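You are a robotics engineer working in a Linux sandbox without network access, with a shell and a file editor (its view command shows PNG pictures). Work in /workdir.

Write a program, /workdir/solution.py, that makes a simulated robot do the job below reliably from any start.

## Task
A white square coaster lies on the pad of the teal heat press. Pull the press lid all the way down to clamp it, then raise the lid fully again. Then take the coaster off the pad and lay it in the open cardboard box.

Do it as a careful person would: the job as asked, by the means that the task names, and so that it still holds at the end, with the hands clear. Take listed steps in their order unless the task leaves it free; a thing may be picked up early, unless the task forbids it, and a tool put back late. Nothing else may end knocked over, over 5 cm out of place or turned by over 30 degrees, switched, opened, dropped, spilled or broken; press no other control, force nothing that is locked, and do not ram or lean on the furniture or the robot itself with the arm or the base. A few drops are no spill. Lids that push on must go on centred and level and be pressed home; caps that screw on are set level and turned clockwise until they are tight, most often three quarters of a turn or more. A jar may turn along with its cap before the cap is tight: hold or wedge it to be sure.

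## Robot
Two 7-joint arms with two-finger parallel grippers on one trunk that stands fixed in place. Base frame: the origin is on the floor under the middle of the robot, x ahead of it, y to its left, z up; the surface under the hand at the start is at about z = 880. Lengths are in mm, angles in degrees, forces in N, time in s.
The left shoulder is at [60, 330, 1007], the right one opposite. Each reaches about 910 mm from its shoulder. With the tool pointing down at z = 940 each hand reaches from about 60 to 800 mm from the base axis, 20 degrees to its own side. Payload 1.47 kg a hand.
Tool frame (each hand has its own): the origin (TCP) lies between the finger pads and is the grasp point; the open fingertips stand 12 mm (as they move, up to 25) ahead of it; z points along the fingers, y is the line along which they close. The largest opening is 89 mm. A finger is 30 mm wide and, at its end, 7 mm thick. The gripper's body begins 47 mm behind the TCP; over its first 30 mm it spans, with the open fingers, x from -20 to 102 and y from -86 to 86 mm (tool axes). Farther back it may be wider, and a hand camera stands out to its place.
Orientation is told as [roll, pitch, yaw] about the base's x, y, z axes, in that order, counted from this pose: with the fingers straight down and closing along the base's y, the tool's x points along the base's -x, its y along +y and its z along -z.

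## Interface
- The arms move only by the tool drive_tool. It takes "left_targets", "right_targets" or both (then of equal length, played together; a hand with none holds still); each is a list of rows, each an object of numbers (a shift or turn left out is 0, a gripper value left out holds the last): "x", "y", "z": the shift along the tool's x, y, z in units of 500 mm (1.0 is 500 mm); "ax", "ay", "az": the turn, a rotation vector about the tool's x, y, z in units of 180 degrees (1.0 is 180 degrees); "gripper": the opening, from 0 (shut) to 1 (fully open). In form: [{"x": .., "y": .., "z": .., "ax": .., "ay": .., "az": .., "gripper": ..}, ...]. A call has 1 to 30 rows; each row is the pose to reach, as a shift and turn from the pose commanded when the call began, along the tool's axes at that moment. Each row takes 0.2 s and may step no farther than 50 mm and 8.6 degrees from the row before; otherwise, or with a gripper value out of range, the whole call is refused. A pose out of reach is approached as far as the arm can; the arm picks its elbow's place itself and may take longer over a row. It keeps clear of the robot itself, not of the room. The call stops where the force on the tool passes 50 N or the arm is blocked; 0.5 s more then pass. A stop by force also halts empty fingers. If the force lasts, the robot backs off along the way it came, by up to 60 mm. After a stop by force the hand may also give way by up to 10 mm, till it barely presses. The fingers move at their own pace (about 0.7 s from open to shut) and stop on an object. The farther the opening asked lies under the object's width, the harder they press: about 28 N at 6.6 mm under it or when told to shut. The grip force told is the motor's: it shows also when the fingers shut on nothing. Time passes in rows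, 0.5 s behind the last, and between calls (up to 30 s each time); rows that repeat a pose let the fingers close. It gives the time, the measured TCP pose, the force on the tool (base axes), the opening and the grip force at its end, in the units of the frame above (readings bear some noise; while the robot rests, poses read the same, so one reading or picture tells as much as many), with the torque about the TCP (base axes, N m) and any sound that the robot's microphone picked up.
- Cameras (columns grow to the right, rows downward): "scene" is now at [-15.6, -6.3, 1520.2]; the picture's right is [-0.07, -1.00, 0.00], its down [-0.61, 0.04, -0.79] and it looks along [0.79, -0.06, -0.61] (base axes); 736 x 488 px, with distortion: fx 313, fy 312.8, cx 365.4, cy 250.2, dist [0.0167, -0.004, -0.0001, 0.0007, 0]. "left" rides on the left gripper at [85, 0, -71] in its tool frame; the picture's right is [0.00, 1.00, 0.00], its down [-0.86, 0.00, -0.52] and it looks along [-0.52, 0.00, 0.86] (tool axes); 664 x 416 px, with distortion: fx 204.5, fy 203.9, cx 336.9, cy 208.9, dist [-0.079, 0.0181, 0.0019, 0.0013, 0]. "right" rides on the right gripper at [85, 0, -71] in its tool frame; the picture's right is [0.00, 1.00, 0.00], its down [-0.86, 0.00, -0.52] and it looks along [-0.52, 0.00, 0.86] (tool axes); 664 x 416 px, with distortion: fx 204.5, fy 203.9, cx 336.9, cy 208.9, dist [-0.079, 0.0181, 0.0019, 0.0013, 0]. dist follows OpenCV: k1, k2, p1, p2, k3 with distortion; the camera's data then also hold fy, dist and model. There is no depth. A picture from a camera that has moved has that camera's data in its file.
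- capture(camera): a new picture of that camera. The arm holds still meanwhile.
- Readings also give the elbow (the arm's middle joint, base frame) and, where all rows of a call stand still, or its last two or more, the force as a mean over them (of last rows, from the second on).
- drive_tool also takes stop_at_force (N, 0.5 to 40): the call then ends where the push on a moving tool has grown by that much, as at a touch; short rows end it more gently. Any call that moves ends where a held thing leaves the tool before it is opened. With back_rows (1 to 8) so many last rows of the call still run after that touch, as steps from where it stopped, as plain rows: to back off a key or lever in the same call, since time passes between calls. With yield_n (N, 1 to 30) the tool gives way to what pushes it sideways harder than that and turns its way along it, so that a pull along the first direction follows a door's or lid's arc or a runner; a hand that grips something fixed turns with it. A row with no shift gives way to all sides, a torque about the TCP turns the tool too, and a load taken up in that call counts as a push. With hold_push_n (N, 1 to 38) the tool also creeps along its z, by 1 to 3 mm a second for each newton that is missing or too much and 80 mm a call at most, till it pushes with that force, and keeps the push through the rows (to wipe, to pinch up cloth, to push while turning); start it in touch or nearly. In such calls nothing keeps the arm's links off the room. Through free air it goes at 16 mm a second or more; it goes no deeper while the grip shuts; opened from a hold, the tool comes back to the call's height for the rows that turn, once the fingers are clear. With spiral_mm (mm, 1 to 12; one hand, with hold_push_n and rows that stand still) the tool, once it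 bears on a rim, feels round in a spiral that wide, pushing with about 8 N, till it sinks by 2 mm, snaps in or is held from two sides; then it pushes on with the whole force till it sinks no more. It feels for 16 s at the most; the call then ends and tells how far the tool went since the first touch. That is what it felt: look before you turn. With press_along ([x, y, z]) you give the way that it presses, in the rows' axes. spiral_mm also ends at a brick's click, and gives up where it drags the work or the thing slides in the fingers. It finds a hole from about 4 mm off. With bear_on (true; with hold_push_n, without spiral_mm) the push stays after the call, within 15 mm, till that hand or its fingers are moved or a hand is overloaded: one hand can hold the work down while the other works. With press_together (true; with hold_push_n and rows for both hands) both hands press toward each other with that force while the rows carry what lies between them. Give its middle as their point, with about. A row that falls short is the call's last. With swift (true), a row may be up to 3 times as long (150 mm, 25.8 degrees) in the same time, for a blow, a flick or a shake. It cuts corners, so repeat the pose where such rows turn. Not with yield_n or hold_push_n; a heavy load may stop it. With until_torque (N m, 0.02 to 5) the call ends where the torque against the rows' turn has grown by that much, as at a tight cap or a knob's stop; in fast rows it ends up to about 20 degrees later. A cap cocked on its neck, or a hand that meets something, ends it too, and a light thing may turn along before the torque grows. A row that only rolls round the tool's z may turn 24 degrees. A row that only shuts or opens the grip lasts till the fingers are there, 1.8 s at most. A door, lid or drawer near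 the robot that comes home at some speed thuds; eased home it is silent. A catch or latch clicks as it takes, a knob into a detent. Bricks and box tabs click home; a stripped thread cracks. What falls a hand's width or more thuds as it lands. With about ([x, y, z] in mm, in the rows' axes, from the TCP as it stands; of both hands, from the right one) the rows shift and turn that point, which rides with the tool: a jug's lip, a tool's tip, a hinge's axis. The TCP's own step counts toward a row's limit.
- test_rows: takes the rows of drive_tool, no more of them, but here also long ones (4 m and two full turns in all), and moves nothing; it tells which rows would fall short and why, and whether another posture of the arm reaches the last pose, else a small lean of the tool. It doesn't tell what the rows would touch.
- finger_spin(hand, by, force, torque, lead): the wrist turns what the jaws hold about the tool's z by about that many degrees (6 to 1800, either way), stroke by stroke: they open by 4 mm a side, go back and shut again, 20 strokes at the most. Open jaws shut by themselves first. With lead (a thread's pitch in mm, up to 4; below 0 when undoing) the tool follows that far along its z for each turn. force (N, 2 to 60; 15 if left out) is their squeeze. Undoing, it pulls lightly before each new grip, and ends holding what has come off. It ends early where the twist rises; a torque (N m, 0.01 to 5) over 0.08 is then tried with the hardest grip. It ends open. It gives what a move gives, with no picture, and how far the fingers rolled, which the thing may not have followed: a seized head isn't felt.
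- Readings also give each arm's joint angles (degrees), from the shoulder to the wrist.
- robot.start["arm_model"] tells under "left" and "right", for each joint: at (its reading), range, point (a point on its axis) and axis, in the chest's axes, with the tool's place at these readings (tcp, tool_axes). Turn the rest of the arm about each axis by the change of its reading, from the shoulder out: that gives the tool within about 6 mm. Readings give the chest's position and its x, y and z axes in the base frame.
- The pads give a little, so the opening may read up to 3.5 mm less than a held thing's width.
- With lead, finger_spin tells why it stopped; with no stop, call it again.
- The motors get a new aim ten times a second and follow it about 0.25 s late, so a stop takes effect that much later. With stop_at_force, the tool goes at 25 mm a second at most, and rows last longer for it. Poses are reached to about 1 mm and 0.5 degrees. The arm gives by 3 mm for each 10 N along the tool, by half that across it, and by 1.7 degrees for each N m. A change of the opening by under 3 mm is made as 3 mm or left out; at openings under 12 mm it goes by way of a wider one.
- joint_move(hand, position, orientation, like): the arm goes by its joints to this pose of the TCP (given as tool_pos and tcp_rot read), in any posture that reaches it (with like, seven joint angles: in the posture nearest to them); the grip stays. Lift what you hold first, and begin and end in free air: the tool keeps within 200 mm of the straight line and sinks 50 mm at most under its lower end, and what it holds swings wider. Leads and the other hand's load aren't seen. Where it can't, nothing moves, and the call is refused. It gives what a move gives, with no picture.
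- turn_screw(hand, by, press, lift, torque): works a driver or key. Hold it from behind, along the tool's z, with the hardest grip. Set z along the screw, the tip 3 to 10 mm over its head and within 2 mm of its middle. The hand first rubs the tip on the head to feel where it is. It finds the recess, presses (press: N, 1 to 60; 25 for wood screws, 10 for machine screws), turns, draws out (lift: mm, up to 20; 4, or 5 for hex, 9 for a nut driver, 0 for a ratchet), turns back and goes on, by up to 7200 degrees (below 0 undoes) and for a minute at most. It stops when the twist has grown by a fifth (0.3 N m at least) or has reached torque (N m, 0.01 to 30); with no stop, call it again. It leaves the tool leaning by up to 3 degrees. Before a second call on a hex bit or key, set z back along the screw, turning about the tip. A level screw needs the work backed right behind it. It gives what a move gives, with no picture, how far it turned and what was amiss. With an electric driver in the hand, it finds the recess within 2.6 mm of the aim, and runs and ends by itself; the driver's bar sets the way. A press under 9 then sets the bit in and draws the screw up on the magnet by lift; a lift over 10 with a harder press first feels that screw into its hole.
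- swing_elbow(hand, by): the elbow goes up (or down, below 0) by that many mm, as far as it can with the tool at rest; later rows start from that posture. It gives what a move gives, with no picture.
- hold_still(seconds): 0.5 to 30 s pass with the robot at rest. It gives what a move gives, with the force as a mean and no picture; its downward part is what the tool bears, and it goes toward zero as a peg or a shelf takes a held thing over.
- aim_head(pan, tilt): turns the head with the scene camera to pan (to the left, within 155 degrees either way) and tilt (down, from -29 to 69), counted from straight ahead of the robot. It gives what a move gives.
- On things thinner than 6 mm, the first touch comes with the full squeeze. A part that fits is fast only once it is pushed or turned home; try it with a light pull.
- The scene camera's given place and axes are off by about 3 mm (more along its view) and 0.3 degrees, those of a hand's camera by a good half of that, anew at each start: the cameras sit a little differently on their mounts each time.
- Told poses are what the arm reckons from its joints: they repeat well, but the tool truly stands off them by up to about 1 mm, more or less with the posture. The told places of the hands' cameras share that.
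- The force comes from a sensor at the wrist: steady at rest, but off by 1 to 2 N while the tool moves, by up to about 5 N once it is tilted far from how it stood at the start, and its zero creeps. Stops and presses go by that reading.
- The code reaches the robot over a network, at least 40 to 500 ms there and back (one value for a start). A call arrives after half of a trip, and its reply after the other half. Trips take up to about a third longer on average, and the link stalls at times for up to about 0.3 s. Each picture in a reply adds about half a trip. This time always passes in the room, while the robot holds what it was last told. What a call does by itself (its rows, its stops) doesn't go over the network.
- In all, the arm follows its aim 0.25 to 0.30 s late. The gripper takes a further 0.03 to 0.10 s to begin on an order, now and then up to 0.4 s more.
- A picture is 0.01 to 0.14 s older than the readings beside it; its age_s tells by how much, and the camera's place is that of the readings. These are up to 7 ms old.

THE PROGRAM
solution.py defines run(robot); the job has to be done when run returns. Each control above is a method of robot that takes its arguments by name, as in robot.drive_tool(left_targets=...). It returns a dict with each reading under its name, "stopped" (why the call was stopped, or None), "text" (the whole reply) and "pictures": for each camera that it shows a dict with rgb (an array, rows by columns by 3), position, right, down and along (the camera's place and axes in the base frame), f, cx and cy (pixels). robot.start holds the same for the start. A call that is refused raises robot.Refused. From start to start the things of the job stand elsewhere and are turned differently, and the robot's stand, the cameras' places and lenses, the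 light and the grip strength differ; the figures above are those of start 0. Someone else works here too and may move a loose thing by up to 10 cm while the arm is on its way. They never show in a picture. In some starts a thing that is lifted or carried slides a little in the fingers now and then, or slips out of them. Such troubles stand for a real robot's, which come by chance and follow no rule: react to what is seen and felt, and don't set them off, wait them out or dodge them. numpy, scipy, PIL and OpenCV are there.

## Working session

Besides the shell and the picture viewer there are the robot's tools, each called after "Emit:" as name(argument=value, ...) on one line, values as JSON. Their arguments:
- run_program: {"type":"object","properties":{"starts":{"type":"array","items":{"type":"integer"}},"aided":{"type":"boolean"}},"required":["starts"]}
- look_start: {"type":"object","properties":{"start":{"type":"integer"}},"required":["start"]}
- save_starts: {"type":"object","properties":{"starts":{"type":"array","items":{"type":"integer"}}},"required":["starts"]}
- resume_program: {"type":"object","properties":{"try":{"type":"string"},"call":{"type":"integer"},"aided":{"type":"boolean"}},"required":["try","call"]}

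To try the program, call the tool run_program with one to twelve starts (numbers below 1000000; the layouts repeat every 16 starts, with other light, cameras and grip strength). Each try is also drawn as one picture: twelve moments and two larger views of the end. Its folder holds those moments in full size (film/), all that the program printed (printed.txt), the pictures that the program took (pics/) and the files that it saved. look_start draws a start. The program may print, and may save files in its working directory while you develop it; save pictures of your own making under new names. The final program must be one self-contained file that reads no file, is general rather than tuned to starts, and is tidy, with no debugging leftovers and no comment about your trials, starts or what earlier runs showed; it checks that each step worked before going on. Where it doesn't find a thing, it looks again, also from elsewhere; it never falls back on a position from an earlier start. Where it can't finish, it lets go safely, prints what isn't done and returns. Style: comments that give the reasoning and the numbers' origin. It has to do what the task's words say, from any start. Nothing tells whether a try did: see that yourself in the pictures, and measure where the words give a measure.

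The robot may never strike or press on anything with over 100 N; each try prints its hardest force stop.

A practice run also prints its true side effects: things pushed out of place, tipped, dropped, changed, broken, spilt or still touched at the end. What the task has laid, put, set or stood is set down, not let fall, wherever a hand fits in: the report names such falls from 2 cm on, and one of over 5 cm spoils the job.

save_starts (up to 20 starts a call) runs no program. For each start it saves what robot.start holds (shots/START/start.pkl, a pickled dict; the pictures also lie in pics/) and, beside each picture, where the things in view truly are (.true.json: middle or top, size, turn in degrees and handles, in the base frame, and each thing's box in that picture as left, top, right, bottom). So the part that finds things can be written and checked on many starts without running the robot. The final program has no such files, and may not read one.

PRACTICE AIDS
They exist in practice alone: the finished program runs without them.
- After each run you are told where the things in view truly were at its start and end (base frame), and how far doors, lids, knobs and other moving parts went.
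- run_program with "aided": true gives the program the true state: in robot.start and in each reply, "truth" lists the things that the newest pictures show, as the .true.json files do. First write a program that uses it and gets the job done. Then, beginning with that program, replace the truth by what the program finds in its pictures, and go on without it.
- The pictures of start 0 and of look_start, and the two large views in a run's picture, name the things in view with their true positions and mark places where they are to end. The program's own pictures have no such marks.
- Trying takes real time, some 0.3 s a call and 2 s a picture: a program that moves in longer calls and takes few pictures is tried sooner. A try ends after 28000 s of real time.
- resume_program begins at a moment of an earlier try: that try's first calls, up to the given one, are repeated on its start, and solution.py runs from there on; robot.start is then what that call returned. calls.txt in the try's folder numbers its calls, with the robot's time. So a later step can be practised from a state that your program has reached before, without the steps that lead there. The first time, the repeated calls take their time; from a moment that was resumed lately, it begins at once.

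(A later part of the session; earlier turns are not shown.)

```bash
cd /workdir; python3 -c "
import json,pickle
for s in range(16):
    T={}
    for c in ['scene','left','right']:
        for t in json.load(open(f'shots/{s}/pics/000_{c}.true.json'))['things']: T[t['name']]=t
    st=pickle.load(open(f'shots/{s}/start.pkl','rb'))
    print('==',s,st['left_joint angles'],st['right_joint angles'],st['head pan, tilt'], st['pictures']['scene']['f'], st['pictures']['left']['f'])
    L=T['heat press lid']
    print('   press',T['heat press']['centre'],T['heat press']['yaw'],'lid',L['handles'],L['pivot'],L['now'],'coaster',T['coaster with transfer']['centre'],T['coaster with transfer']['yaw'],T['coaster with transfer']['size'])
    print('   ',[(n,t.get('centre',t.get('top')),t['size'],t['yaw']) for n,t in T.items() if 'mailer' in n or 'box' in n], [ (n,t.get('centre')) for n,t in T.items() if n in ('impulse sealer','badge press lever')])
    if s==2: print(list(T))
"
```

```text
== 0 [87.1, -51.3, -32.7, 97.0, -31.0, 125.1, -133.8] [60.3, -40.1, -28.4, 99.1, -20.0, 116.0, -151.2] [-4.2, 37.4] 313.0 204.5
   press [550.0, 170.0, 945.0] -90.0 lid [[604.0, 170.0, 1298.0]] [705.0, 170.0, 1005.0] 65.0 coaster [540.0, 170.0, 957.0] 0.0 [95.0, 95.0, 4.0]
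    [('mailer', [415.0, -128.0, 884.0], [162.0, 142.0], -149.0), ('open mailer box', [415.0, -128.0, 905.0], [170.0, 150.0, 50.0], -149.0)] [('badge press lever', [424.0, 555.0, 1183.0]), ('impulse sealer', [570.0, -450.0, 922.0])]
== 1 [87.1, -51.3, -32.7, 97.0, -31.0, 125.0, -133.8] [60.4, -40.2, -28.6, 99.1, -20.0, 116.0, -151.3] [4.7, 42.2] 341.2 204.5
   press [550.0, 170.0, 945.0] -90.0 lid [[604.0, 170.0, 1298.0]] [705.0, 170.0, 1005.0] 65.0 coaster [540.0, 170.0, 957.0] 0.0 [95.0, 95.0, 4.0]
    [('mailer', [321.0, -103.0, 884.0], [162.0, 142.0], -62.0), ('open mailer box', [321.0, -103.0, 905.0], [170.0, 150.0, 50.0], -62.0)] [('badge press lever', [424.0, 555.0, 1183.0]), ('impulse sealer', [570.0, -450.0, 922.0])]
== 2 [-60.7, -40.3, 28.6, 99.1, 20.2, 116.1, 151.0] [60.2, -40.1, -28.4, 99.2, -20.1, 116.0, -151.2] [-1.0, 33.8] 335.0 204.5
   press [550.0, 220.0, 945.0] -90.0 lid [[604.0, 220.0, 1298.0]] [705.0, 220.0, 1005.0] 65.0 coaster [540.0, 220.0, 957.0] 0.0 [95.0, 95.0, 4.0]
    [('mailer', [544.0, -100.0, 884.0], [162.0, 142.0], 13.0)] [('badge press lever', [424.0, 605.0, 1183.0]), ('impulse sealer', [570.0, -400.0, 922.0])]
['heat press lid', 'coaster with transfer', 'mailer', 'badge press lever', 'heat press  switch', 'sticker pouch', 'impulse sealer bar', 'impulse sealer timer knob', 'heat press', 'badge press upper die', 'impulse sealer']
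== 3 [89.5, -52.4, -32.6, 96.7, -32.0, 126.2, -132.0] [65.1, -41.8, -29.8, 98.8, -21.9, 117.2, -148.4] [-8.4, 43.6] 383.5 204.5
   press [550.0, 120.0, 945.0] -90.0 lid [[604.0, 120.0, 1298.0]] [705.0, 120.0, 1005.0] 65.0 coaster [540.0, 120.0, 957.0] 0.0 [95.0, 95.0, 4.0]
    [('mailer', [299.0, -204.0, 884.0], [162.0, 142.0], -137.0), ('open mailer box', [299.0, -204.0, 905.0], [170.0, 150.0, 50.0], -137.0)] [('badge press lever', [424.0, 505.0, 1183.0]), ('impulse sealer', [570.0, -500.0, 922.0])]
== 4 [89.5, -52.4, -32.6, 96.5, -31.8, 126.3, -132.0] [65.1, -41.9, -29.8, 98.8, -22.0, 117.2, -148.4] [12.4, 37.5] 359.8 204.5
   press [550.0, 120.0, 945.0] -90.0 lid [[604.0, 120.0, 1298.0]] [705.0, 120.0, 1005.0] 65.0 coaster [540.0, 120.0, 957.0] 0.0 [95.0, 95.0, 4.0]
    [('mailer', [529.0, -152.0, 884.0], [162.0, 142.0], -11.0), ('open mailer box', [529.0, -152.0, 905.0], [170.0, 150.0, 50.0], -11.0)] [('badge press lever', [424.0, 505.0, 1183.0]), ('impulse sealer', [570.0, -500.0, 922.0])]
== 5 [-60.7, -40.3, 28.6, 99.1, 20.2, 116.1, 151.0] [60.4, -40.2, -28.5, 99.1, -20.1, 116.0, -151.2] [25.6, 46.1] 348.8 204.5
   press [550.0, 220.0, 945.0] -90.0 lid [[604.0, 220.0, 1298.0]] [705.0, 220.0, 1005.0] 65.0 coaster [540.0, 220.0, 957.0] 0.0 [95.0, 95.0, 4.0]
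    [('mailer', [272.0, -40.0, 884.0], [162.0, 142.0], -92.0), ('open mailer box', [272.0, -40.0, 905.0], [170.0, 150.0, 50.0], -92.0)] [('badge press lever', [424.0, 605.0, 1183.0]), ('impulse sealer', [570.0, -400.0, 922.0])]
== 6 [87.1, -51.3, -32.6, 97.0, -31.0, 125.1, -133.8] [60.4, -40.2, -28.5, 99.2, -20.1, 116.0, -151.2] [1.4, 43.0] 313.0 204.5
   press [600.0, 220.0, 945.0] -90.0 lid [[654.0, 220.0, 1298.0]] [755.0, 220.0, 1005.0] 65.0 coaster [590.0, 220.0, 957.0] 0.0 [95.0, 95.0, 4.0]
    [('mailer', [373.0, -153.0, 884.0], [162.0, 142.0], 6.0), ('open mailer box', [373.0, -153.0, 905.0], [170.0, 150.0, 50.0], 6.0)] [('badge press lever', [474.0, 605.0, 1183.0]), ('impulse sealer', [620.0, -400.0, 922.0])]
== 7 [86.9, -51.4, -32.6, 97.0, -30.9, 125.0, -133.9] [60.4, -40.1, -28.6, 99.2, -20.1, 116.0, -151.2] [3.5, 32.6] 343.3 204.5
   press [550.0, 170.0, 945.0] -90.0 lid [[604.0, 170.0, 1298.0]] [705.0, 170.0, 1005.0] 65.0 coaster [540.0, 170.0, 957.0] 0.0 [95.0, 95.0, 4.0]
    [('mailer', [501.0, -93.0, 884.0], [162.0, 142.0], 93.0), ('open mailer box', [501.0, -93.0, 905.0], [170.0, 150.0, 50.0], 93.0)] [('badge press lever', [424.0, 555.0, 1183.0]), ('impulse sealer', [570.0, -450.0, 922.0])]
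== 8 [89.5, -52.4, -32.6, 96.7, -32.0, 126.2, -132.1] [65.1, -41.8, -29.8, 98.8, -22.0, 117.4, -148.4] [-8.2, 35.2] 304.8 204.5
   press [550.0, 120.0, 945.0] -90.0 lid [[604.0, 120.0, 1298.0]] [705.0, 120.0, 1005.0] 65.0 coaster [540.0, 120.0, 957.0] 0.0 [95.0, 95.0, 4.0]
    [('mailer', [500.0, -186.0, 884.0], [162.0, 142.0], 68.0), ('open mailer box', [500.0, -186.0, 905.0], [170.0, 150.0, 50.0], 68.0)] [('badge press lever', [424.0, 505.0, 1183.0]), ('impulse sealer', [570.0, -500.0, 922.0])]
== 9 [87.1, -51.3, -32.7, 97.0, -31.0, 125.1, -133.8] [60.4, -40.2, -28.5, 99.2, -20.0, 116.0, -151.2] [-1.8, 40.4] 376.5 204.5
   press [600.0, 170.0, 945.0] -90.0 lid [[654.0, 170.0, 1298.0]] [755.0, 170.0, 1005.0] 65.0 coaster [590.0, 170.0, 957.0] 0.0 [95.0, 95.0, 4.0]
    [('mailer', [355.0, -96.0, 884.0], [162.0, 142.0], 81.0), ('open mailer box', [355.0, -96.0, 905.0], [170.0, 150.0, 50.0], 81.0)] [('badge press lever', [474.0, 555.0, 1183.0])]
== 10 [-60.8, -40.3, 28.6, 99.1, 20.1, 116.2, 151.0] [60.4, -40.2, -28.5, 99.1, -20.1, 116.0, -151.3] [1.0, 39.3] 345.7 204.5
   press [600.0, 220.0, 945.0] -90.0 lid [[654.0, 220.0, 1298.0]] [755.0, 220.0, 1005.0] 65.0 coaster [590.0, 220.0, 957.0] 0.0 [95.0, 95.0, 4.0]
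    [('mailer', [443.0, -71.0, 884.0], [162.0, 142.0], 119.0), ('open mailer box', [443.0, -71.0, 905.0], [170.0, 150.0, 50.0], 119.0)] [('badge press lever', [474.0, 605.0, 1183.0]), ('impulse sealer', [620.0, -400.0, 922.0])]
== 11 [87.1, -51.5, -32.7, 97.0, -30.9, 125.2, -133.7] [60.3, -40.2, -28.5, 99.1, -20.0, 116.0, -151.3] [9.4, 36.1] 323.5 204.5
   press [550.0, 170.0, 945.0] -90.0 lid [[604.0, 170.0, 1298.0]] [705.0, 170.0, 1005.0] 65.0 coaster [540.0, 170.0, 957.0] 0.0 [95.0, 95.0, 4.0]
    [('mailer', [504.0, -107.0, 884.0], [162.0, 142.0], -141.0), ('open mailer box', [504.0, -107.0, 905.0], [170.0, 150.0, 50.0], -141.0)] [('badge press lever', [424.0, 555.0, 1183.0]), ('impulse sealer', [570.0, -450.0, 922.0])]
== 12 [89.6, -52.4, -32.6, 96.7, -32.0, 126.2, -132.0] [65.1, -41.8, -29.8, 98.8, -21.9, 117.2, -148.4] [-3.3, 29.6] 326.2 204.5
   press [550.0, 120.0, 945.0] -90.0 lid [[604.0, 120.0, 1298.0]] [705.0, 120.0, 1005.0] 65.0 coaster [540.0, 120.0, 957.0] 0.0 [95.0, 95.0, 4.0]
    [('mailer', [592.0, -196.0, 884.0], [162.0, 142.0], 114.0), ('open mailer box', [592.0, -196.0, 905.0], [170.0, 150.0, 50.0], 114.0)] [('badge press lever', [424.0, 505.0, 1183.0]), ('impulse sealer', [570.0, -500.0, 922.0])]
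== 13 [89.5, -52.4, -32.6, 96.7, -31.9, 126.3, -132.0] [65.2, -41.8, -29.8, 98.8, -21.9, 117.2, -148.4] [-3.1, 37.9] 292.6 204.5
   press [550.0, 120.0, 945.0] -90.0 lid [[604.0, 120.0, 1298.0]] [705.0, 120.0, 1005.0] 65.0 coaster [540.0, 120.0, 957.0] 0.0 [95.0, 95.0, 4.0]
    [('mailer', [489.0, -213.0, 884.0], [162.0, 142.0], -34.0), ('open mailer box', [489.0, -213.0, 905.0], [170.0, 150.0, 50.0], -34.0)] [('badge press lever', [424.0, 505.0, 1183.0]), ('impulse sealer', [570.0, -500.0, 922.0])]
== 14 [87.1, -51.3, -32.7, 97.0, -31.0, 125.1, -133.8] [60.3, -40.2, -28.4, 99.1, -20.2, 116.0, -151.3] [0.3, 42.1] 328.2 204.5
   press [550.0, 170.0, 945.0] -90.0 lid [[604.0, 170.0, 1298.0]] [705.0, 170.0, 1005.0] 65.0 coaster [540.0, 170.0, 957.0] 0.0 [95.0, 95.0, 4.0]
    [('mailer', [331.0, -177.0, 884.0], [162.0, 142.0], -27.0), ('open mailer box', [331.0, -177.0, 905.0], [170.0, 150.0, 50.0], -27.0)] [('badge press lever', [424.0, 555.0, 1183.0]), ('impulse sealer', [570.0, -450.0, 922.0])]
== 15 [87.1, -51.3, -32.7, 97.0, -31.0, 125.1, -133.8] [60.3, -40.1, -28.5, 99.2, -20.0, 116.0, -151.2] [1.8, 37.9] 350.1 204.5
   press [550.0, 220.0, 945.0] -90.0 lid [[604.0, 220.0, 1298.0]] [705.0, 220.0, 1005.0] 65.0 coaster [540.0, 220.0, 957.0] 0.0 [95.0, 95.0, 4.0]
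    [('mailer', [405.0, -72.0, 884.0], [162.0, 142.0], -168.0), ('open mailer box', [405.0, -72.0, 905.0], [170.0, 150.0, 50.0], -168.0)] [('badge press lever', [424.0, 605.0, 1183.0]), ('impulse sealer', [570.0, -400.0, 922.0])]
```

```bash
cd /workdir; python3 -c "
import cv2, numpy as np
a=cv2.imread('shots/3/pics/000_scene.png')[50:400,140:380]
b=cv2.imread('shots/1/pics/000_right.png')[120:416,440:664]
c=cv2.imread('shots/1/pics/000_left.png')[120:380,150:380]
a=cv2.resize(a,None,fx=2.5,fy=2.5,interpolation=cv2.INTER_CUBIC)
b=cv2.resize(b,None,fx=2.5,fy=2.5,interpolation=cv2.INTER_CUBIC)
c=cv2.resize(c,None,fx=2.5,fy=2.5,interpolation=cv2.INTER_CUBIC)
H=a.shape[0]
p=lambda i: np.vstack([i,np.zeros((H-i.shape[0],i.shape[1],3),np.uint8)])
cv2.imwrite('view/a.png',np.hstack([a,p(b),p(c)]))
"
```

```text
(no output)
```

View /workdir/view/a.png

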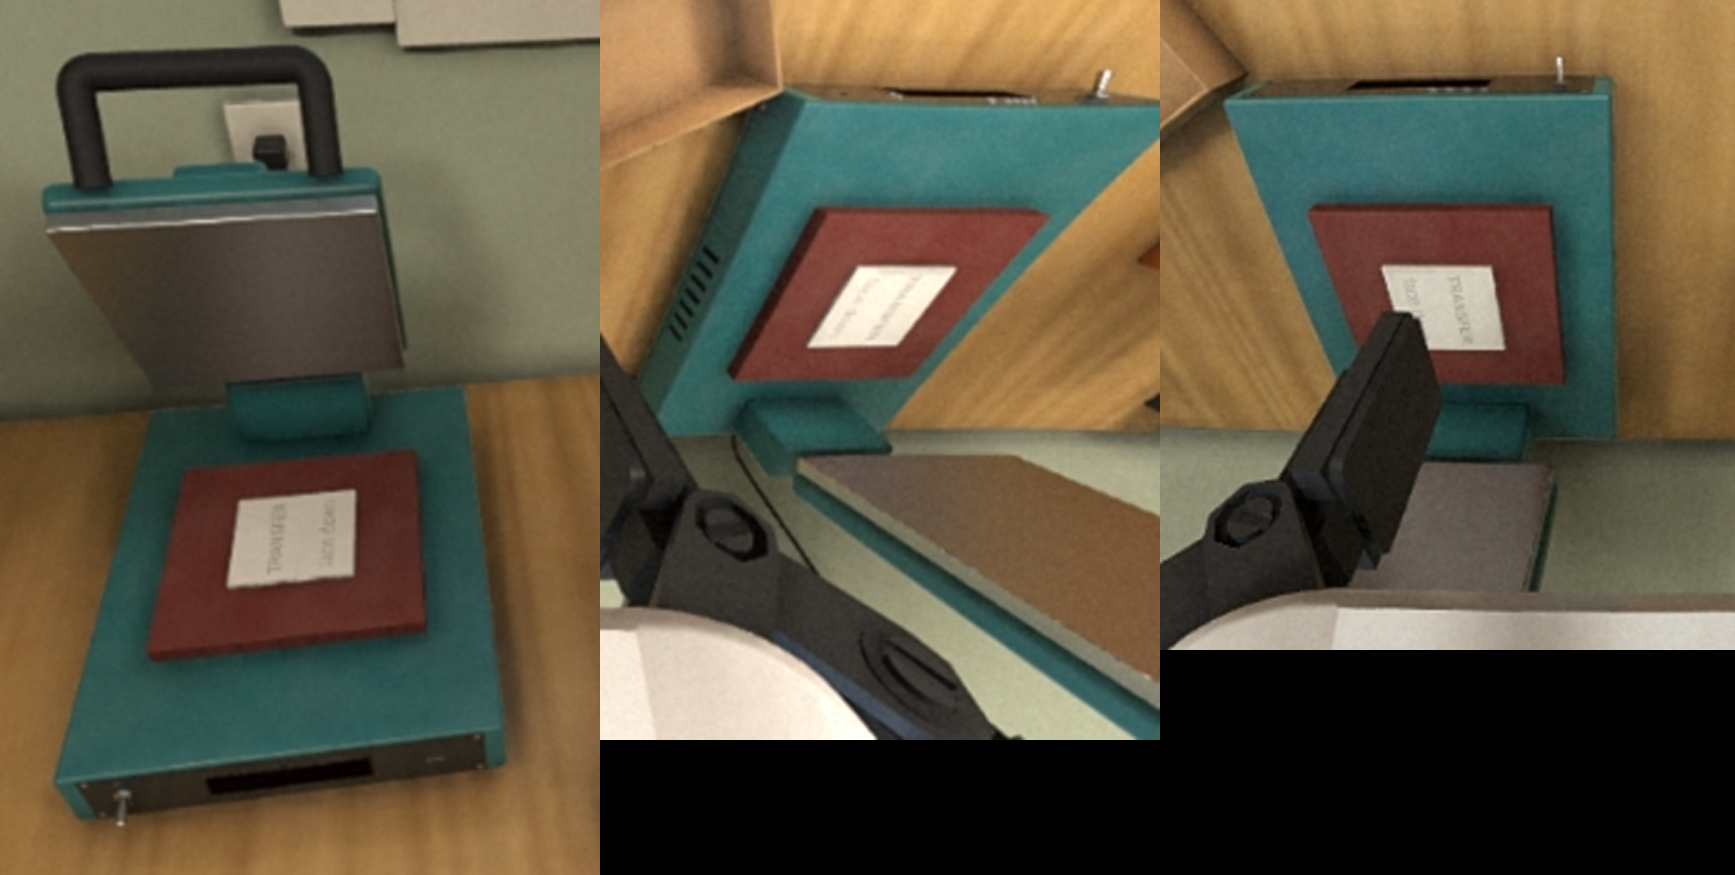

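```bash
cd /workdir; mkdir -p dev; cat > dev/base.py <<'EOF'
import numpy as np, cv2, pickle
from scipy.spatial.transform import Rotation as Rot
DOWN=np.diag([-1.,1.,-1.])
def rpy2R(r): return Rot.from_euler('xyz',r,degrees=True).as_matrix()@DOWN
def R2rpy(R): return Rot.from_matrix(R@DOWN).as_euler('xyz',degrees=True)
def unit(v): v=np.asarray(v,float); return v/np.linalg.norm(v)
def frame(z,x):
    z=unit(z); x=np.asarray(x,float); x=unit(x-z*(x@z)); return np.column_stack([x,np.cross(z,x),z])
class Rig:
    def __init__(s,robot):
        s.r=robot; s.last=robot.start; s.n=0
    def pose(s,h): return np.array(s.last[h+'_tool_pos'],float), rpy2R(s.last[h+'_tcp_rot'])
    def rows(s,h,path,step=40,turn=7.5):
        p0,R0=s.pose(h); p,R=p0,R0; out=[]
        for w in path:
            q,Q=np.array(w[0],float),w[1]; g=w[2] if len(w)>2 else None
            rv=Rot.from_matrix(R.T@Q).as_rotvec()
            n=int(max(1,np.ceil(np.linalg.norm(q-p)/step),np.ceil(np.degrees(np.linalg.norm(rv))/turn)))
            for i in range(1,n+1):
                a=p+(q-p)*i/n; A=R@Rot.from_rotvec(rv*i/n).as_matrix()
                d=R0.T@(a-p0)/500; t=Rot.from_matrix(R0.T@A).as_rotvec()/np.pi
                row=dict(zip(('x','y','z','ax','ay','az'),map(float,(*d,*t))))
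                if g is not None: row['gripper']=float(g)
                out.append(row)
            p,R=q,Q
        return out
    def go(s,h,*path,step=40,turn=7.5,**kw):
        rows=s.rows(h,path,step,turn)
        s.last=s.r.drive_tool(**{h+'_targets':rows},**kw)
        s.show(h); return s.last
    def grip(s,h,g):
        s.last=s.r.drive_tool(**{h+'_targets':[{'gripper':g}]}); s.show(h)
    def test(s,h,*path):
        t=s.r.test_rows(**{h+'_targets':s.rows(h,path,1e4,60)}); print('TEST',t['text']); return t
    def show(s,h):
        L=s.last
        extra=[l for l in L['text'].split('\n') if not l.startswith(('left_','right_','chest','head','time_s'))]
        print(f"t={L['time_s']} {h} p={L[h+'_tool_pos']} r={L[h+'_tcp_rot']} F={L[h+'_contact_force']} T={L[h+'_wrist_torque']} gap={L[h+'_finger_gap']} gf={L[h+'_grasp_force']} q={L[h+'_joint angles']} el={L[h+'_elbow']} stop={L['stopped']}",extra)
    def snap(s,c,name=None):
        r=s.r.capture(camera=c); p=r['pictures'][c]
        if name: pickle.dump((p,{k:v for k,v in s.last.items() if k!='pictures'}),open(name+'.pkl','wb'))
        return p
EOF
cat > dev/e1.py <<'EOF'
def run(robot):
    g=Rig(robot)
    sc=robot.start['pictures']['scene']
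    P=sc['position']+sc['along']*340
    R=frame(-sc['right'],sc['along'])
    print(P,R2rpy(R))
    g.test('right',(P,R))
    R2=frame(-sc['right'],-sc['along'])
    g.test('right',(P,R2))
    R3=frame(-sc['right'],sc['down'])
    g.test('right',(P,R3))
    g.go('right',(P,R))
    print(g.last['text'], list(g.last.keys()), list(g.last.get('pictures',{})))
    for k,o in enumerate([1,0.5,0.3,0.15,0]):
        g.grip('right',o); g.snap('scene',f'side{k}')
    g.go('right',(P,R3))
    g.snap('scene','top0')
    g.snap('right','own')
EOF
cat dev/base.py dev/e1.py > solution.py
```

```text
(no output)
```

Emit:
run_program(starts=[3])

```text
start 3: the program ran to its end; ended at 19 s after 17 calls; force stops 0; side effects: none; picture: runs/002_start3/film.png
truly, at the start (base frame, mm): heat press lid middle [615.0, 120.0, 1148.0], turned to 65.0 degrees (shut 0.0, open 65.0); coaster with transfer middle [540.0, 120.0, 957.0], turned 0.0 degrees; mailer top [299.0, -204.0, 884.0], turned -137.0 degrees; badge press lever middle [424.0, 505.0, 1183.0], turned to -0.0 degrees (shut 0.0, open 70.0); badge press upper die middle [430.0, 550.0, 1008.0], slid to -0.0 (shut 0.0, open 46.0); heat press  switch middle [338.0, 230.0, 913.0], turned to -0.0 degrees (shut 0.0, open 38.0); open mailer box middle [299.0, -204.0, 905.0], turned -137.0 degrees; sticker pouch middle [300.0, -420.0, 882.0], turned -91.0 degrees; impulse sealer bar middle [608.0, -490.0, 997.0], turned to -0.0 degrees (shut 0.0, open 18.0); sticker pouch middle [300.0, -550.0, 882.0], turned -86.0 degrees; impulse sealer middle [570.0, -500.0, 922.0], turned -90.0 degrees; impulse sealer timer knob middle [461.0, -600.0, 909.0], turned to 0.0 degrees (shut 0.0, open 270.0); heat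 press middle [550.0, 120.0, 945.0], turned -90.0 degrees
truly, at the end (base frame, mm): heat press lid middle [615.0, 120.0, 1148.0], turned to 65.0 degrees (shut 0.0, open 65.0); coaster with transfer middle [540.0, 120.0, 957.0], turned 0.0 degrees; mailer top [299.0, -204.0, 884.0], turned -137.0 degrees; badge press lever middle [424.0, 505.0, 1183.0], turned to -0.0 degrees (shut 0.0, open 70.0); badge press upper die middle [430.0, 550.0, 1008.0], slid to -0.0 (shut 0.0, open 46.0); heat press  switch middle [338.0, 230.0, 913.0], turned to -0.0 degrees (shut 0.0, open 38.0); open mailer box middle [299.0, -204.0, 905.0], turned -137.0 degrees; heat press middle [550.0, 120.0, 945.0], turned -90.0 degrees
truly, parts that move: heat press lid turns from 0 (shut) to 65 (open) degrees: 65 at the start, 65 to 65 on the way, 65 at the end; badge press lever turns from 0 (shut) to 70 (open) degrees: -0 at the start, -0 to -0 on the way, -0 at the end; badge press upper die slides from 0 (shut) to 46 (open) mm: -0 at the start, -0 to -0 on the way, -0 at the end; heat press  switch turns from 0 (shut) to 38 (open) degrees: -0 at the start, -0 to -0 on the way, -0 at the end; impulse sealer bar turns from 0 (shut) to 18 (open) degrees: -0 at the start, -0 to -0 on the way, -0 at the end; impulse sealer timer knob turns from 0 (shut) to 270 (open) degrees: 0 at the start, 0 to 0 on the way, 0 at the end
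orce', 'right_wrist_torque', 'right_finger_gap', 'right_grasp_force', 'right_joint angles', 'right_elbow', 'right hand out of reach, approached as far as the arm can', "right joints allow a turn about the tool's z of", 'the right forearm leant on something, up to 40 N', 'chest position', 'chest axes', 'head pan, tilt', 'hardest press of base, trunk or arm so far', 'stops so far', 'stopped in row 19 (right hand)', 'pictures'] []
t=7.2 right p=[227.3, -83.8, 1286.0] r=[-78.8, -52.6, 151.2] F=[0.2, 0.0, -1.5] T=[0.2, -0.07, 0.04] gap=88.7 gf=0.0 q=[150.1, -109.1, -11.8, 152.0, -88.5, 82.7, -175.4] el=[319.9, -467.0, 959.9] stop=None ["right joints allow a turn about the tool's z of: [350.0, 0.0]", 'hardest press of base, trunk or arm so far: 37 N', 'stops so far: 1']
t=9.3 right p=[227.3, -83.8, 1286.0] r=[-78.8, -52.6, 151.2] F=[0.2, 0.0, -1.5] T=[0.2, -0.07, 0.03] gap=44.4 gf=0.1 q=[150.1, -109.1, -11.8, 152.0, -88.5, 82.7, -175.4] el=[319.9, -467.0, 959.9] stop=None ["right joints allow a turn about the tool's z of: [350.0, 0.0]", 'hardest press of base, trunk or arm so far: 37 N', 'stops so far: 1']
t=10.9 right p=[227.3, -83.8, 1286.0] r=[-78.8, -52.6, 151.2] F=[0.1, 0.0, -1.4] T=[0.21, -0.08, 0.01] gap=26.4 gf=0.1 q=[150.1, -109.1, -11.8, 152.0, -88.5, 82.7, -175.4] el=[319.9, -467.0, 959.9] stop=None ["right joints allow a turn about the tool's z of: [350.0, 0.0]", 'hardest press of base, trunk or arm so far: 37 N', 'stops so far: 1']
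t=12.6 right p=[227.3, -83.8, 1286.0] r=[-78.8, -52.6, 151.2] F=[0.2, 0.1, -1.6] T=[0.22, -0.08, 0.02] gap=13.3 gf=0.1 q=[150.1, -109.1, -11.8, 152.0, -88.5, 82.7, -175.4] el=[319.9, -467.0, 959.9] stop=None ["right joints allow a turn about the tool's z of: [350.0, 0.0]", 'hardest press of base, trunk or arm so far: 37 N', 'stops so far: 1']
t=14.2 right p=[227.3, -83.8, 1286.0] r=[-78.8, -52.6, 151.2] F=[0.3, -0.1, -1.5] T=[0.21, -0.07, 0.05] gap=0.0 gf=20.5 q=[150.1, -109.1, -11.8, 152.0, -88.5, 82.7, -175.4] el=[319.9, -467.0, 959.9] stop=None ["right joints allow a turn about the tool's z of: [350.0, 0.0]", 'hardest press of base, trunk or arm so far: 37 N', 'stops so far: 1']
t=17.7 right p=[222.9, -47.8, 1277.1] r=[90.0, -46.3, -8.3] F=[0.3, -0.2, -1.6] T=[0.23, -0.04, 0.05] gap=0.0 gf=20.6 q=[120.0, -101.2, -37.1, 155.2, -80.9, 36.4, -104.5] el=[235.0, -569.9, 990.9] stop=None ["right joints allow a turn about the tool's z of: [360.0, -70.0]", 'hardest press of base, trunk or arm so far: 37 N', 'stops so far: 1']
```

```bash
cd /workdir; ls runs/002_start3 runs/002_start3/*/; head -c 5000 runs/002_start3/printed.txt; cat runs/002_start3/calls.txt
```

```text
runs/002_start3:
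calls.txt
film
film.png
own.pkl
pics
printed.txt
side0.pkl
side1.pkl
side2.pkl
side3.pkl
side4.pkl
solution.py
top0.pkl

runs/002_start3/film/:
00_0s.png
01_6s.png
02_6s.png
03_8s.png
04_10s.png
05_11s.png
06_11s.png
07_13s.png
08_15s.png
09_18s.png
10_18s.png
11_19s.png

runs/002_start3/pics/:
000_left.json
000_left.png
000_right.json
000_right.png
000_scene.json
000_scene.png
007_scene.json
007_scene.png
009_scene.json
009_scene.png
011_scene.json
011_scene.png
013_scene.json
013_scene.png
015_scene.json
015_scene.png
017_scene.json
017_scene.png
018_right.json
018_right.png
[ 223.042  -47.734 1276.468] [-90.         -43.61548734 171.65111975]
TEST right hand would fall short: row 3 (row 3: joint 7 at its end (1 is at the shoulder); short by 39.0 mm and 19.0 degrees; another posture of the arm reaches the last pose)
TEST every row is in reach
TEST every row is in reach
t=6.2 right p=[227.3, -83.9, 1286.3] r=[-78.8, -52.6, 151.3] F=[0.0, -0.1, -1.5] T=[0.23, -0.09, 0.01] gap=88.7 gf=0.0 q=[150.2, -109.1, -11.8, 152.0, -88.5, 82.8, -175.4] el=[320.0, -465.9, 959.8] stop=stopped in row 19 (right hand): the arm was blocked (forearm on something outside); the commanded pose is now the measured one ['right hand out of reach, approached as far as the arm can: row 18 (row 18: joint 2, 7 at its end (1 is at the shoulder); short by 7.0 mm and 4.0 degrees)', "right joints allow a turn about the tool's z of: [350.0, 0.0]", 'the right forearm leant on something, up to 40 N', 'hardest press of base, trunk or arm so far: 37 N', 'stops so far: 1', 'stopped in row 19 (right hand): the arm was blocked (forearm on something outside); the commanded pose is now the measured one']
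time_s: 6.2
left_tool_pos: [326.7, 329.8, 1229.3]
left_tcp_rot: [0.0, 0.0, 0.1]
left_contact_force: [-0.1, -0.2, 0.2]
left_wrist_torque: [0.03, -0.01, 0.0]
left_finger_gap: 88.7
left_grasp_force: 0.1
left_joint angles: [89.5, -52.4, -32.6, 96.9, -31.9, 126.2, -131.9]
left_elbow: [85.8, 535.9, 1220.9]
right_tool_pos: [227.3, -83.9, 1286.3]
right_tcp_rot: [-78.8, -52.6, 151.3]
right_contact_force: [0.0, -0.1, -1.5]
right_wrist_torque: [0.23, -0.09, 0.01]
right_finger_gap: 88.7
right_grasp_force: 0.0
right_joint angles: [150.2, -109.1, -11.8, 152.0, -88.5, 82.8, -175.4]
right_elbow: [320.0, -465.9, 959.8]
right hand out of reach, approached as far as the arm can: row 18 (row 18: joint 2, 7 at its end (1 is at the shoulder); short by 7.0 mm and 4.0 degrees)
right joints allow a turn about the tool's z of: [350.0, 0.0]
the right forearm leant on something, up to 40 N
chest position: [0.0, -0.2, 1006.9]
chest axes: [[1.0, 0.0, 0.0001], [0.0, 1.0, 0.0], [-0.0001, 0.0, 1.0]]
head pan, tilt: [-8.4, 43.6]
hardest press of base, trunk or arm so far: 37 N
stops so far: 1
stopped in row 19 (right hand): the arm was blocked (forearm on something outside); the commanded pose is now the measured one ['stopped', 'text', 'time_s', 'left_tool_pos', 'left_tcp_rot', 'left_contact_force', 'left_wrist_torque', 'left_finger_gap', 'left_grasp_force', 'left_joint angles', 'left_elbow', 'right_tool_pos', 'right_tcp_rot', 'right_contact_force', 'right_wrist_torque', 'right_finger_gap', 'right_grasp_force', 'right_joint angles', 'right_elbow', 'right hand out of reach, approached as far as the arm can', "right joints allow a turn about the tool's z of", 'the right forearm leant on something, up to 40 N', 'chest position', 'chest axes', 'head pan, tilt', 'hardest press of base, trunk or arm so far',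 'stops so far', 'stopped in row 19 (right hand)', 'pictures'] []
t=7.2 right p=[227.3, -83.8, 1286.0] r=[-78.8, -52.6, 151.2] F=[0.2, 0.0, -1.5] T=[0.2, -0.07, 0.04] gap=88.7 gf=0.0 q=[150.1, -109.1, -11.8, 152.0, -88.5, 82.7, -175.4] el=[319.9, -467.0, 959.9] stop=None ["right joints allow a turn about the tool's z of: [350.0, 0.0]", 'hardest press of base, trunk or arm so far: 37 N', 'stops so far: 1']
t=9.3 right p=[227.3, -83.8, 1286.0] r=[-78.8, -52.6, 151.2] F=[0.2, 0.0, -1.5] T=[0.2, -0.07, 0.03] gap=44.4 gf=0.1 q=[150.1, -109.1, -11.8, 152.0, -88.5, 82.7, -175.4] el=[319.9, -467.0, 959.9] stop=None ["right joints allow a turn about the tool's z of: [350.0, 0.0]", 'hardest press of base, trunk or arm so far: 37 N', 'stops so far: 1']
t=10.9 right p=[227.3, -83.8, 1286.0] r=[-78.8, -52.6, 151.2] F=[0.1, 0.0, -1.4] T=[0.21, -0.08, 0.01] gap=26.4 gf=0.1 q=[150.1, -109.1, -11.8, 152.0, -88.5, 82.7, -175.4] el=[319.9, -467.0, 959.9] stop=None ["right joints allow a turn about the tool's z of: [350.0, 0.0]", 'hardest press of base, trunk or arm so far: 37 N', 'stops so far: 1']
t=12.6 right p=[227.3, -83.8, 1286.0] r=[-78.8, -52.6, 151.2] F=[0.2, 0.1, -1.6] T=[0.22, -0.08, 0.02] gap=13.3 gf=0.1 q=[150.1, -109.1, -11.8, 152.0, -88.5, 82.7, -175.4] el=[319.9, -467.0, 959.9] stop=None ["right joints allow a turn about the tool's z of: [350.0, 0.0]", 'hardest press of base, trunk or arm so far: 37 N', 'stops so far: 1']
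t=14.2 right p=[227.3, -83.8, 1286.0] r=[-78.8, -52.6, 151.2] F=[0.3, -0.1, -1.5] T=[0.21, -0.07, 0.05] gap=0.0 gf=20.5 q=[150.1, -109.1, -11.8, 152.0, -88.5, 82.7, -175.4] el=[319.9, -467.0, 959.9] stop=None ["right joints allow a turn about the tool's z of: [350.0, 0.0]", 'hardest press of base, trunk or arm so far: 37 N', 'stops so far: 1']
t=17.7 right p=[222.9, -47.8, 1277.1] r=[90.0, -46.3, -8.3] F=[0.3, -0.2, -1.6] T=[0.23, -0.04, 0.05] gap=0.0 gf=20.6 q=[120.0, -101.2, -37.1, 155.2, -80.9, 36.4, -104.5] el=[235.0, -569.9, 990.9] stop=None ["right joints allow a turn about the tool's z of: [360.0, -70.0]", 'hardest press of base, trunk o1 0.2 s test_rows
2 0.5 s test_rows
3 0.8 s test_rows
4 6.2 s drive_tool
5 7.2 s drive_tool
6 7.5 s capture
7 9.3 s drive_tool
8 9.6 s capture
9 10.9 s drive_tool
10 11.2 s capture
11 12.6 s drive_tool
12 12.9 s capture
13 14.2 s drive_tool
14 14.6 s capture
15 17.7 s drive_tool
16 18.0 s capture
17 18.5 s capture
```

View /workdir/runs/002_start3/film.png

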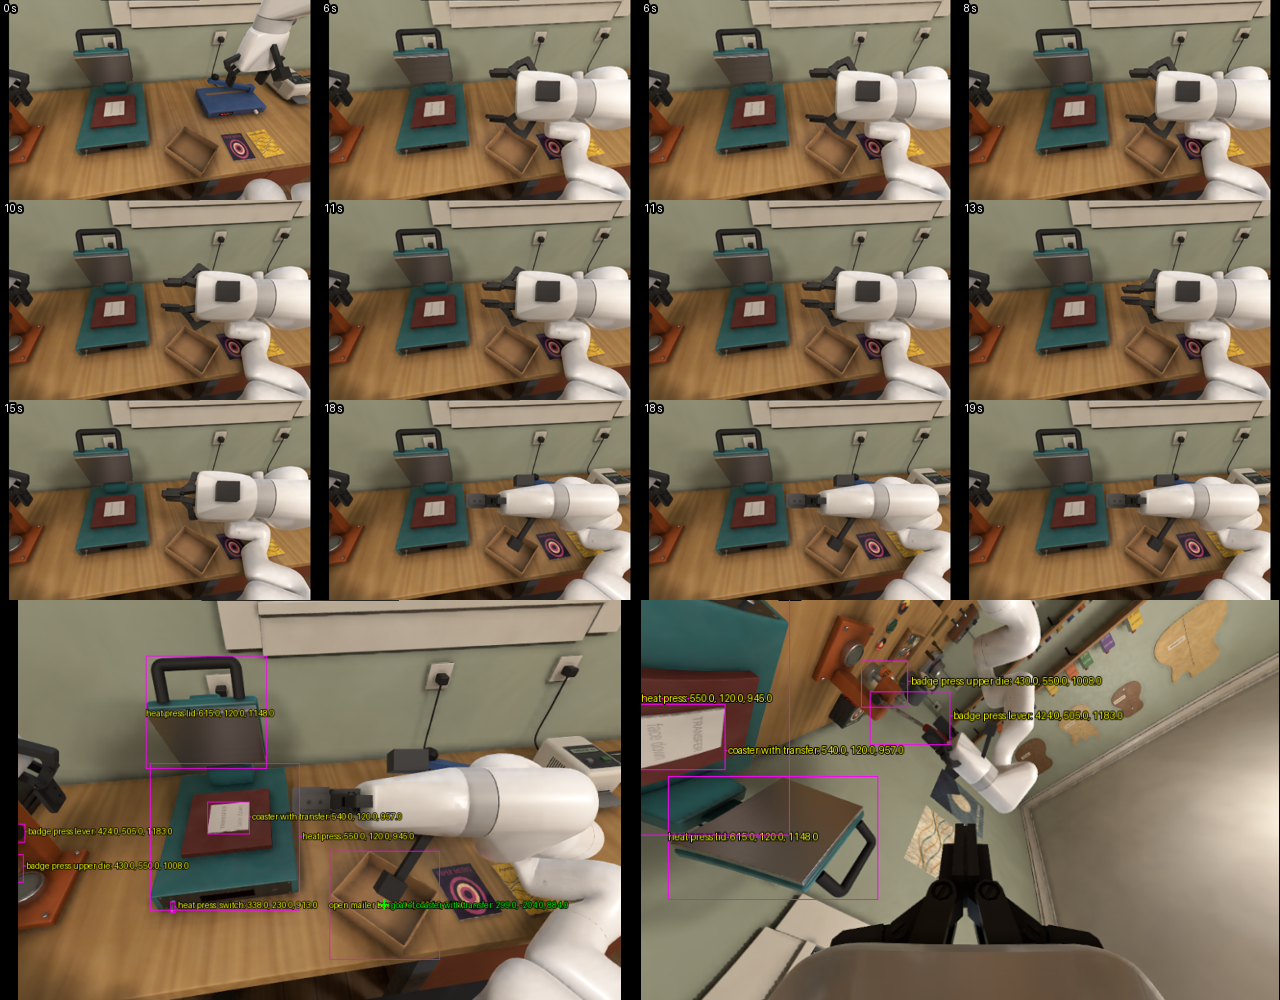

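```bash
cd /workdir; cat > dev/vis.py <<'EOF'
import numpy as np, cv2, pickle, sys
sys.path.insert(0,'/workdir/dev')
from base import *
def proj(p,X):
    X=np.asarray(X,float); d=X-np.asarray(p['position'])
    z=d@np.asarray(p['along']); x=d@np.asarray(p['right'])/z; y=d@np.asarray(p['down'])/z
    k1,k2,p1,p2,k3=p['dist']; r=x*x+y*y; s=1+k1*r+k2*r*r+k3*r**3
    return np.stack([p['f']*(x*s+2*p1*x*y+p2*(r+2*x*x))+p['cx'],p['fy']*(y*s+p1*(r+2*y*y)+2*p2*x*y)+p['cy']],-1)
def rect(p,O,U,V,ur,vr,s=4,grid=10,gamma=1):
    u=np.arange(ur[0],ur[1],1/s); v=np.arange(vr[0],vr[1],1/s)
    X=np.asarray(O)+u[None,:,None]*np.asarray(U)+v[:,None,None]*np.asarray(V)
    m=proj(p,X).astype(np.float32)
    im=cv2.remap(p['rgb'][...,::-1].copy(),m[...,0],m[...,1],cv2.INTER_CUBIC)
    im=(255*(im/255.)**gamma).astype(np.uint8)
    if grid:
        ov=im.copy()
        for a in np.arange(np.ceil(ur[0]/grid)*grid,ur[1],grid):
            c=int(round((a-ur[0])*s)); cv2.line(ov,(c,0),(c,im.shape[0]),(0,255,255),1)
        for a in np.arange(np.ceil(vr[0]/grid)*grid,vr[1],grid):
            c=int(round((a-vr[0])*s)); cv2.line(ov,(0,c),(im.shape[1],c),(0,255,255),1)
        im=cv2.addWeighted(im,.75,ov,.25,0)
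        for a in np.arange(np.ceil(ur[0]/grid/2)*grid*2,ur[1],grid*2): cv2.putText(im,str(int(a)),(int((a-ur[0])*s)-8,12),0,.4,(0,0,255),1)
        for a in np.arange(np.ceil(vr[0]/grid/2)*grid*2,vr[1],grid*2): cv2.putText(im,str(int(a)),(0,int((a-vr[0])*s)+4),0,.4,(0,0,255),1)
    return im
EOF
python3 -c "
import sys; sys.path.insert(0,'dev')
from vis import *
ims=[]
for n in ['side0','side2','side4','top0']:
    p,L=pickle.load(open(f'runs/002_start3/{n}.pkl','rb'))
    P=np.array(L['right_tool_pos']);R=rpy2R(L['right_tcp_rot'])
    ims.append(rect(p,P,R[:,2],R[:,1] if n!='top0' else R[:,0],(-170,40),(-90,110),3.5,gamma=.6))
cv2.imwrite('view/a.png',np.vstack([np.hstack(ims[:2]),np.hstack(ims[2:])]))
"
```

```text
(no output)
```

View /workdir/view/a.png

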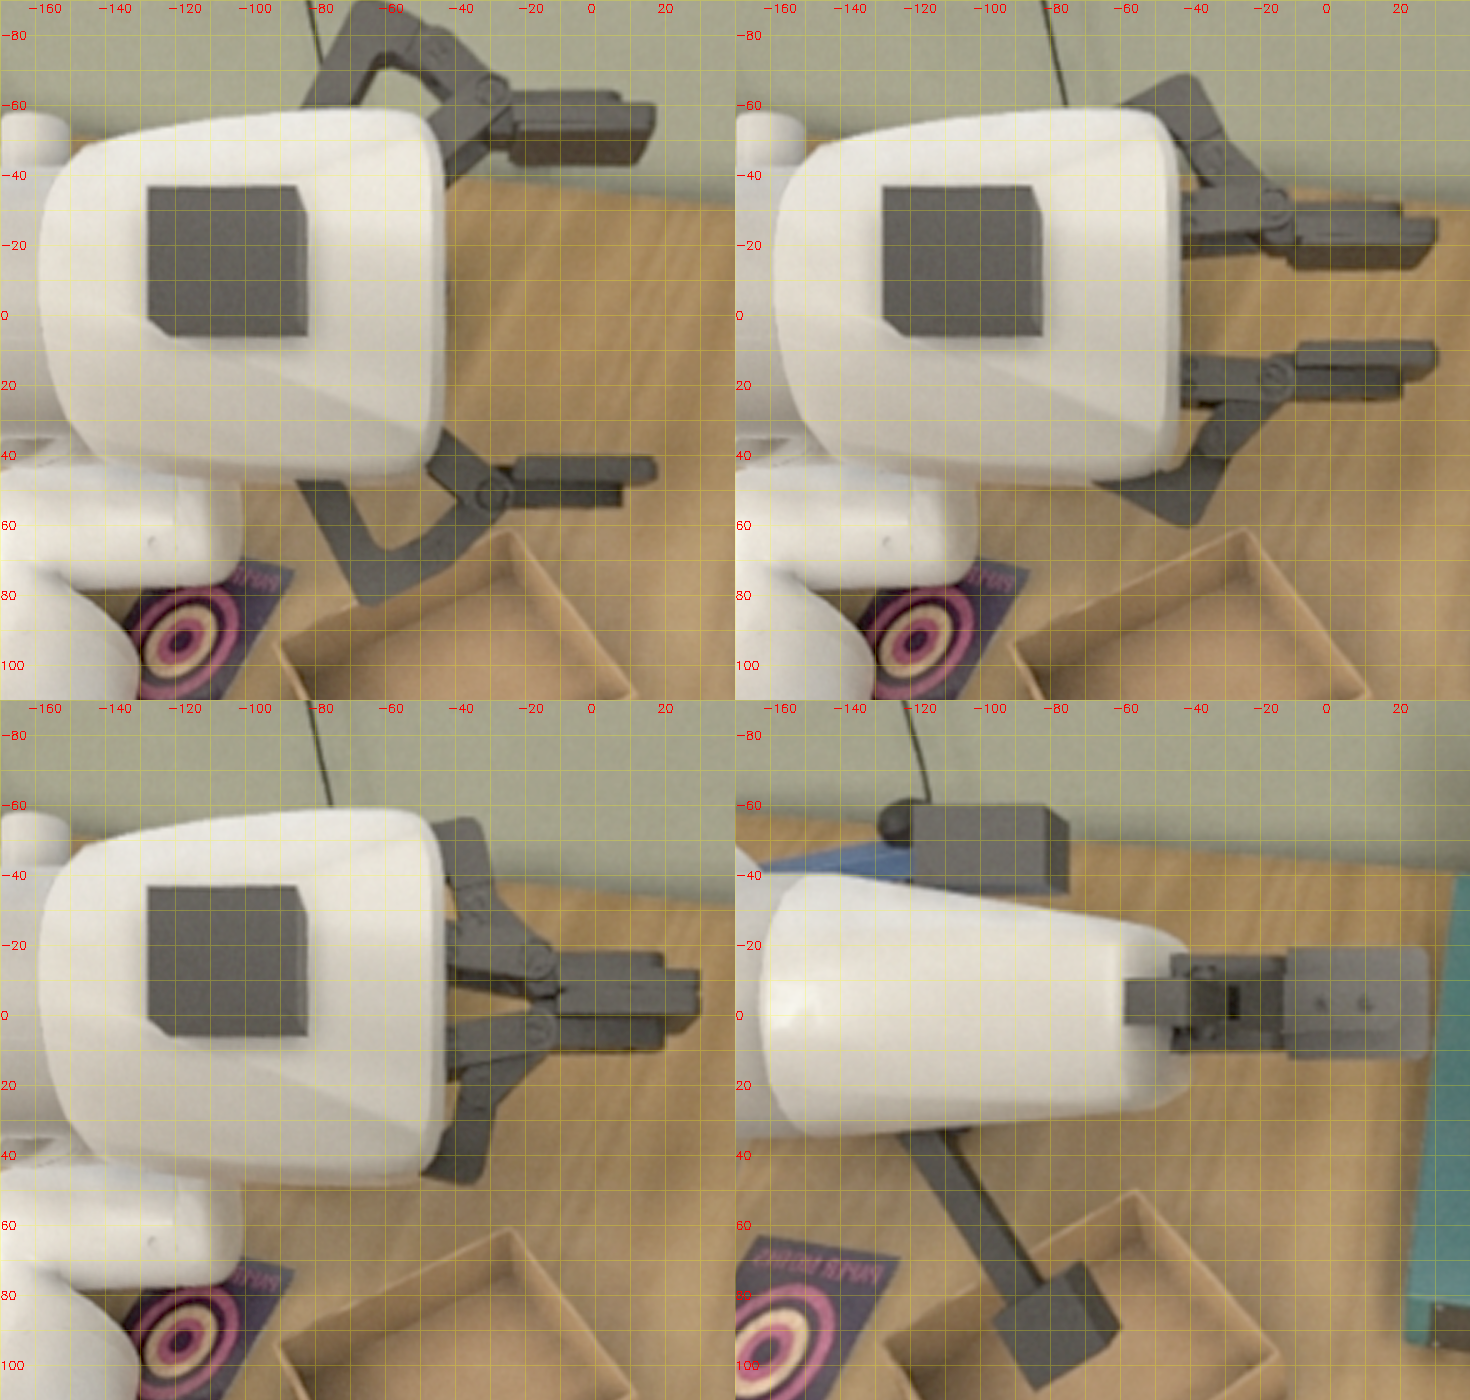

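```bash
cd /workdir; python3 -c "
import sys; sys.path.insert(0,'dev')
from vis import *
st=pickle.load(open('shots/1/start.pkl','rb'))
ims=[]
for c in ['scene','right','left']:
    p=st['pictures'][c]
    ims.append(np.vstack([rect(p,(550,170,z),(0,-1,0),(-1,0,0),(-170,170),(-130,230),1.5,grid=10,gamma=.8) for z in (955,940)]))
cv2.imwrite('view/a.png',np.hstack(ims))
p=st['pictures']['right']
a=rect(p,(550,70,900),(1,0,0),(0,0,-1),(-220,220),(-120,30),3,gamma=.7)
p=st['pictures']['scene']
b=rect(p,(350,170,900),(0,-1,0),(0,0,-1),(-220,220),(-70,30),3,gamma=.7)
c=rect(p,(440,170,900),(0,-1,0),(0,0,-1),(-220,220),(-80,-10),3,gamma=.7)
d=rect(p,(604,170,1298),(0,-1,0),(0,0,-1),(-220,220),(-30,100),3,gamma=.7)
cv2.imwrite('view/b.png',np.vstack([a,b,c,d]))
"
```

```text
(no output)
```

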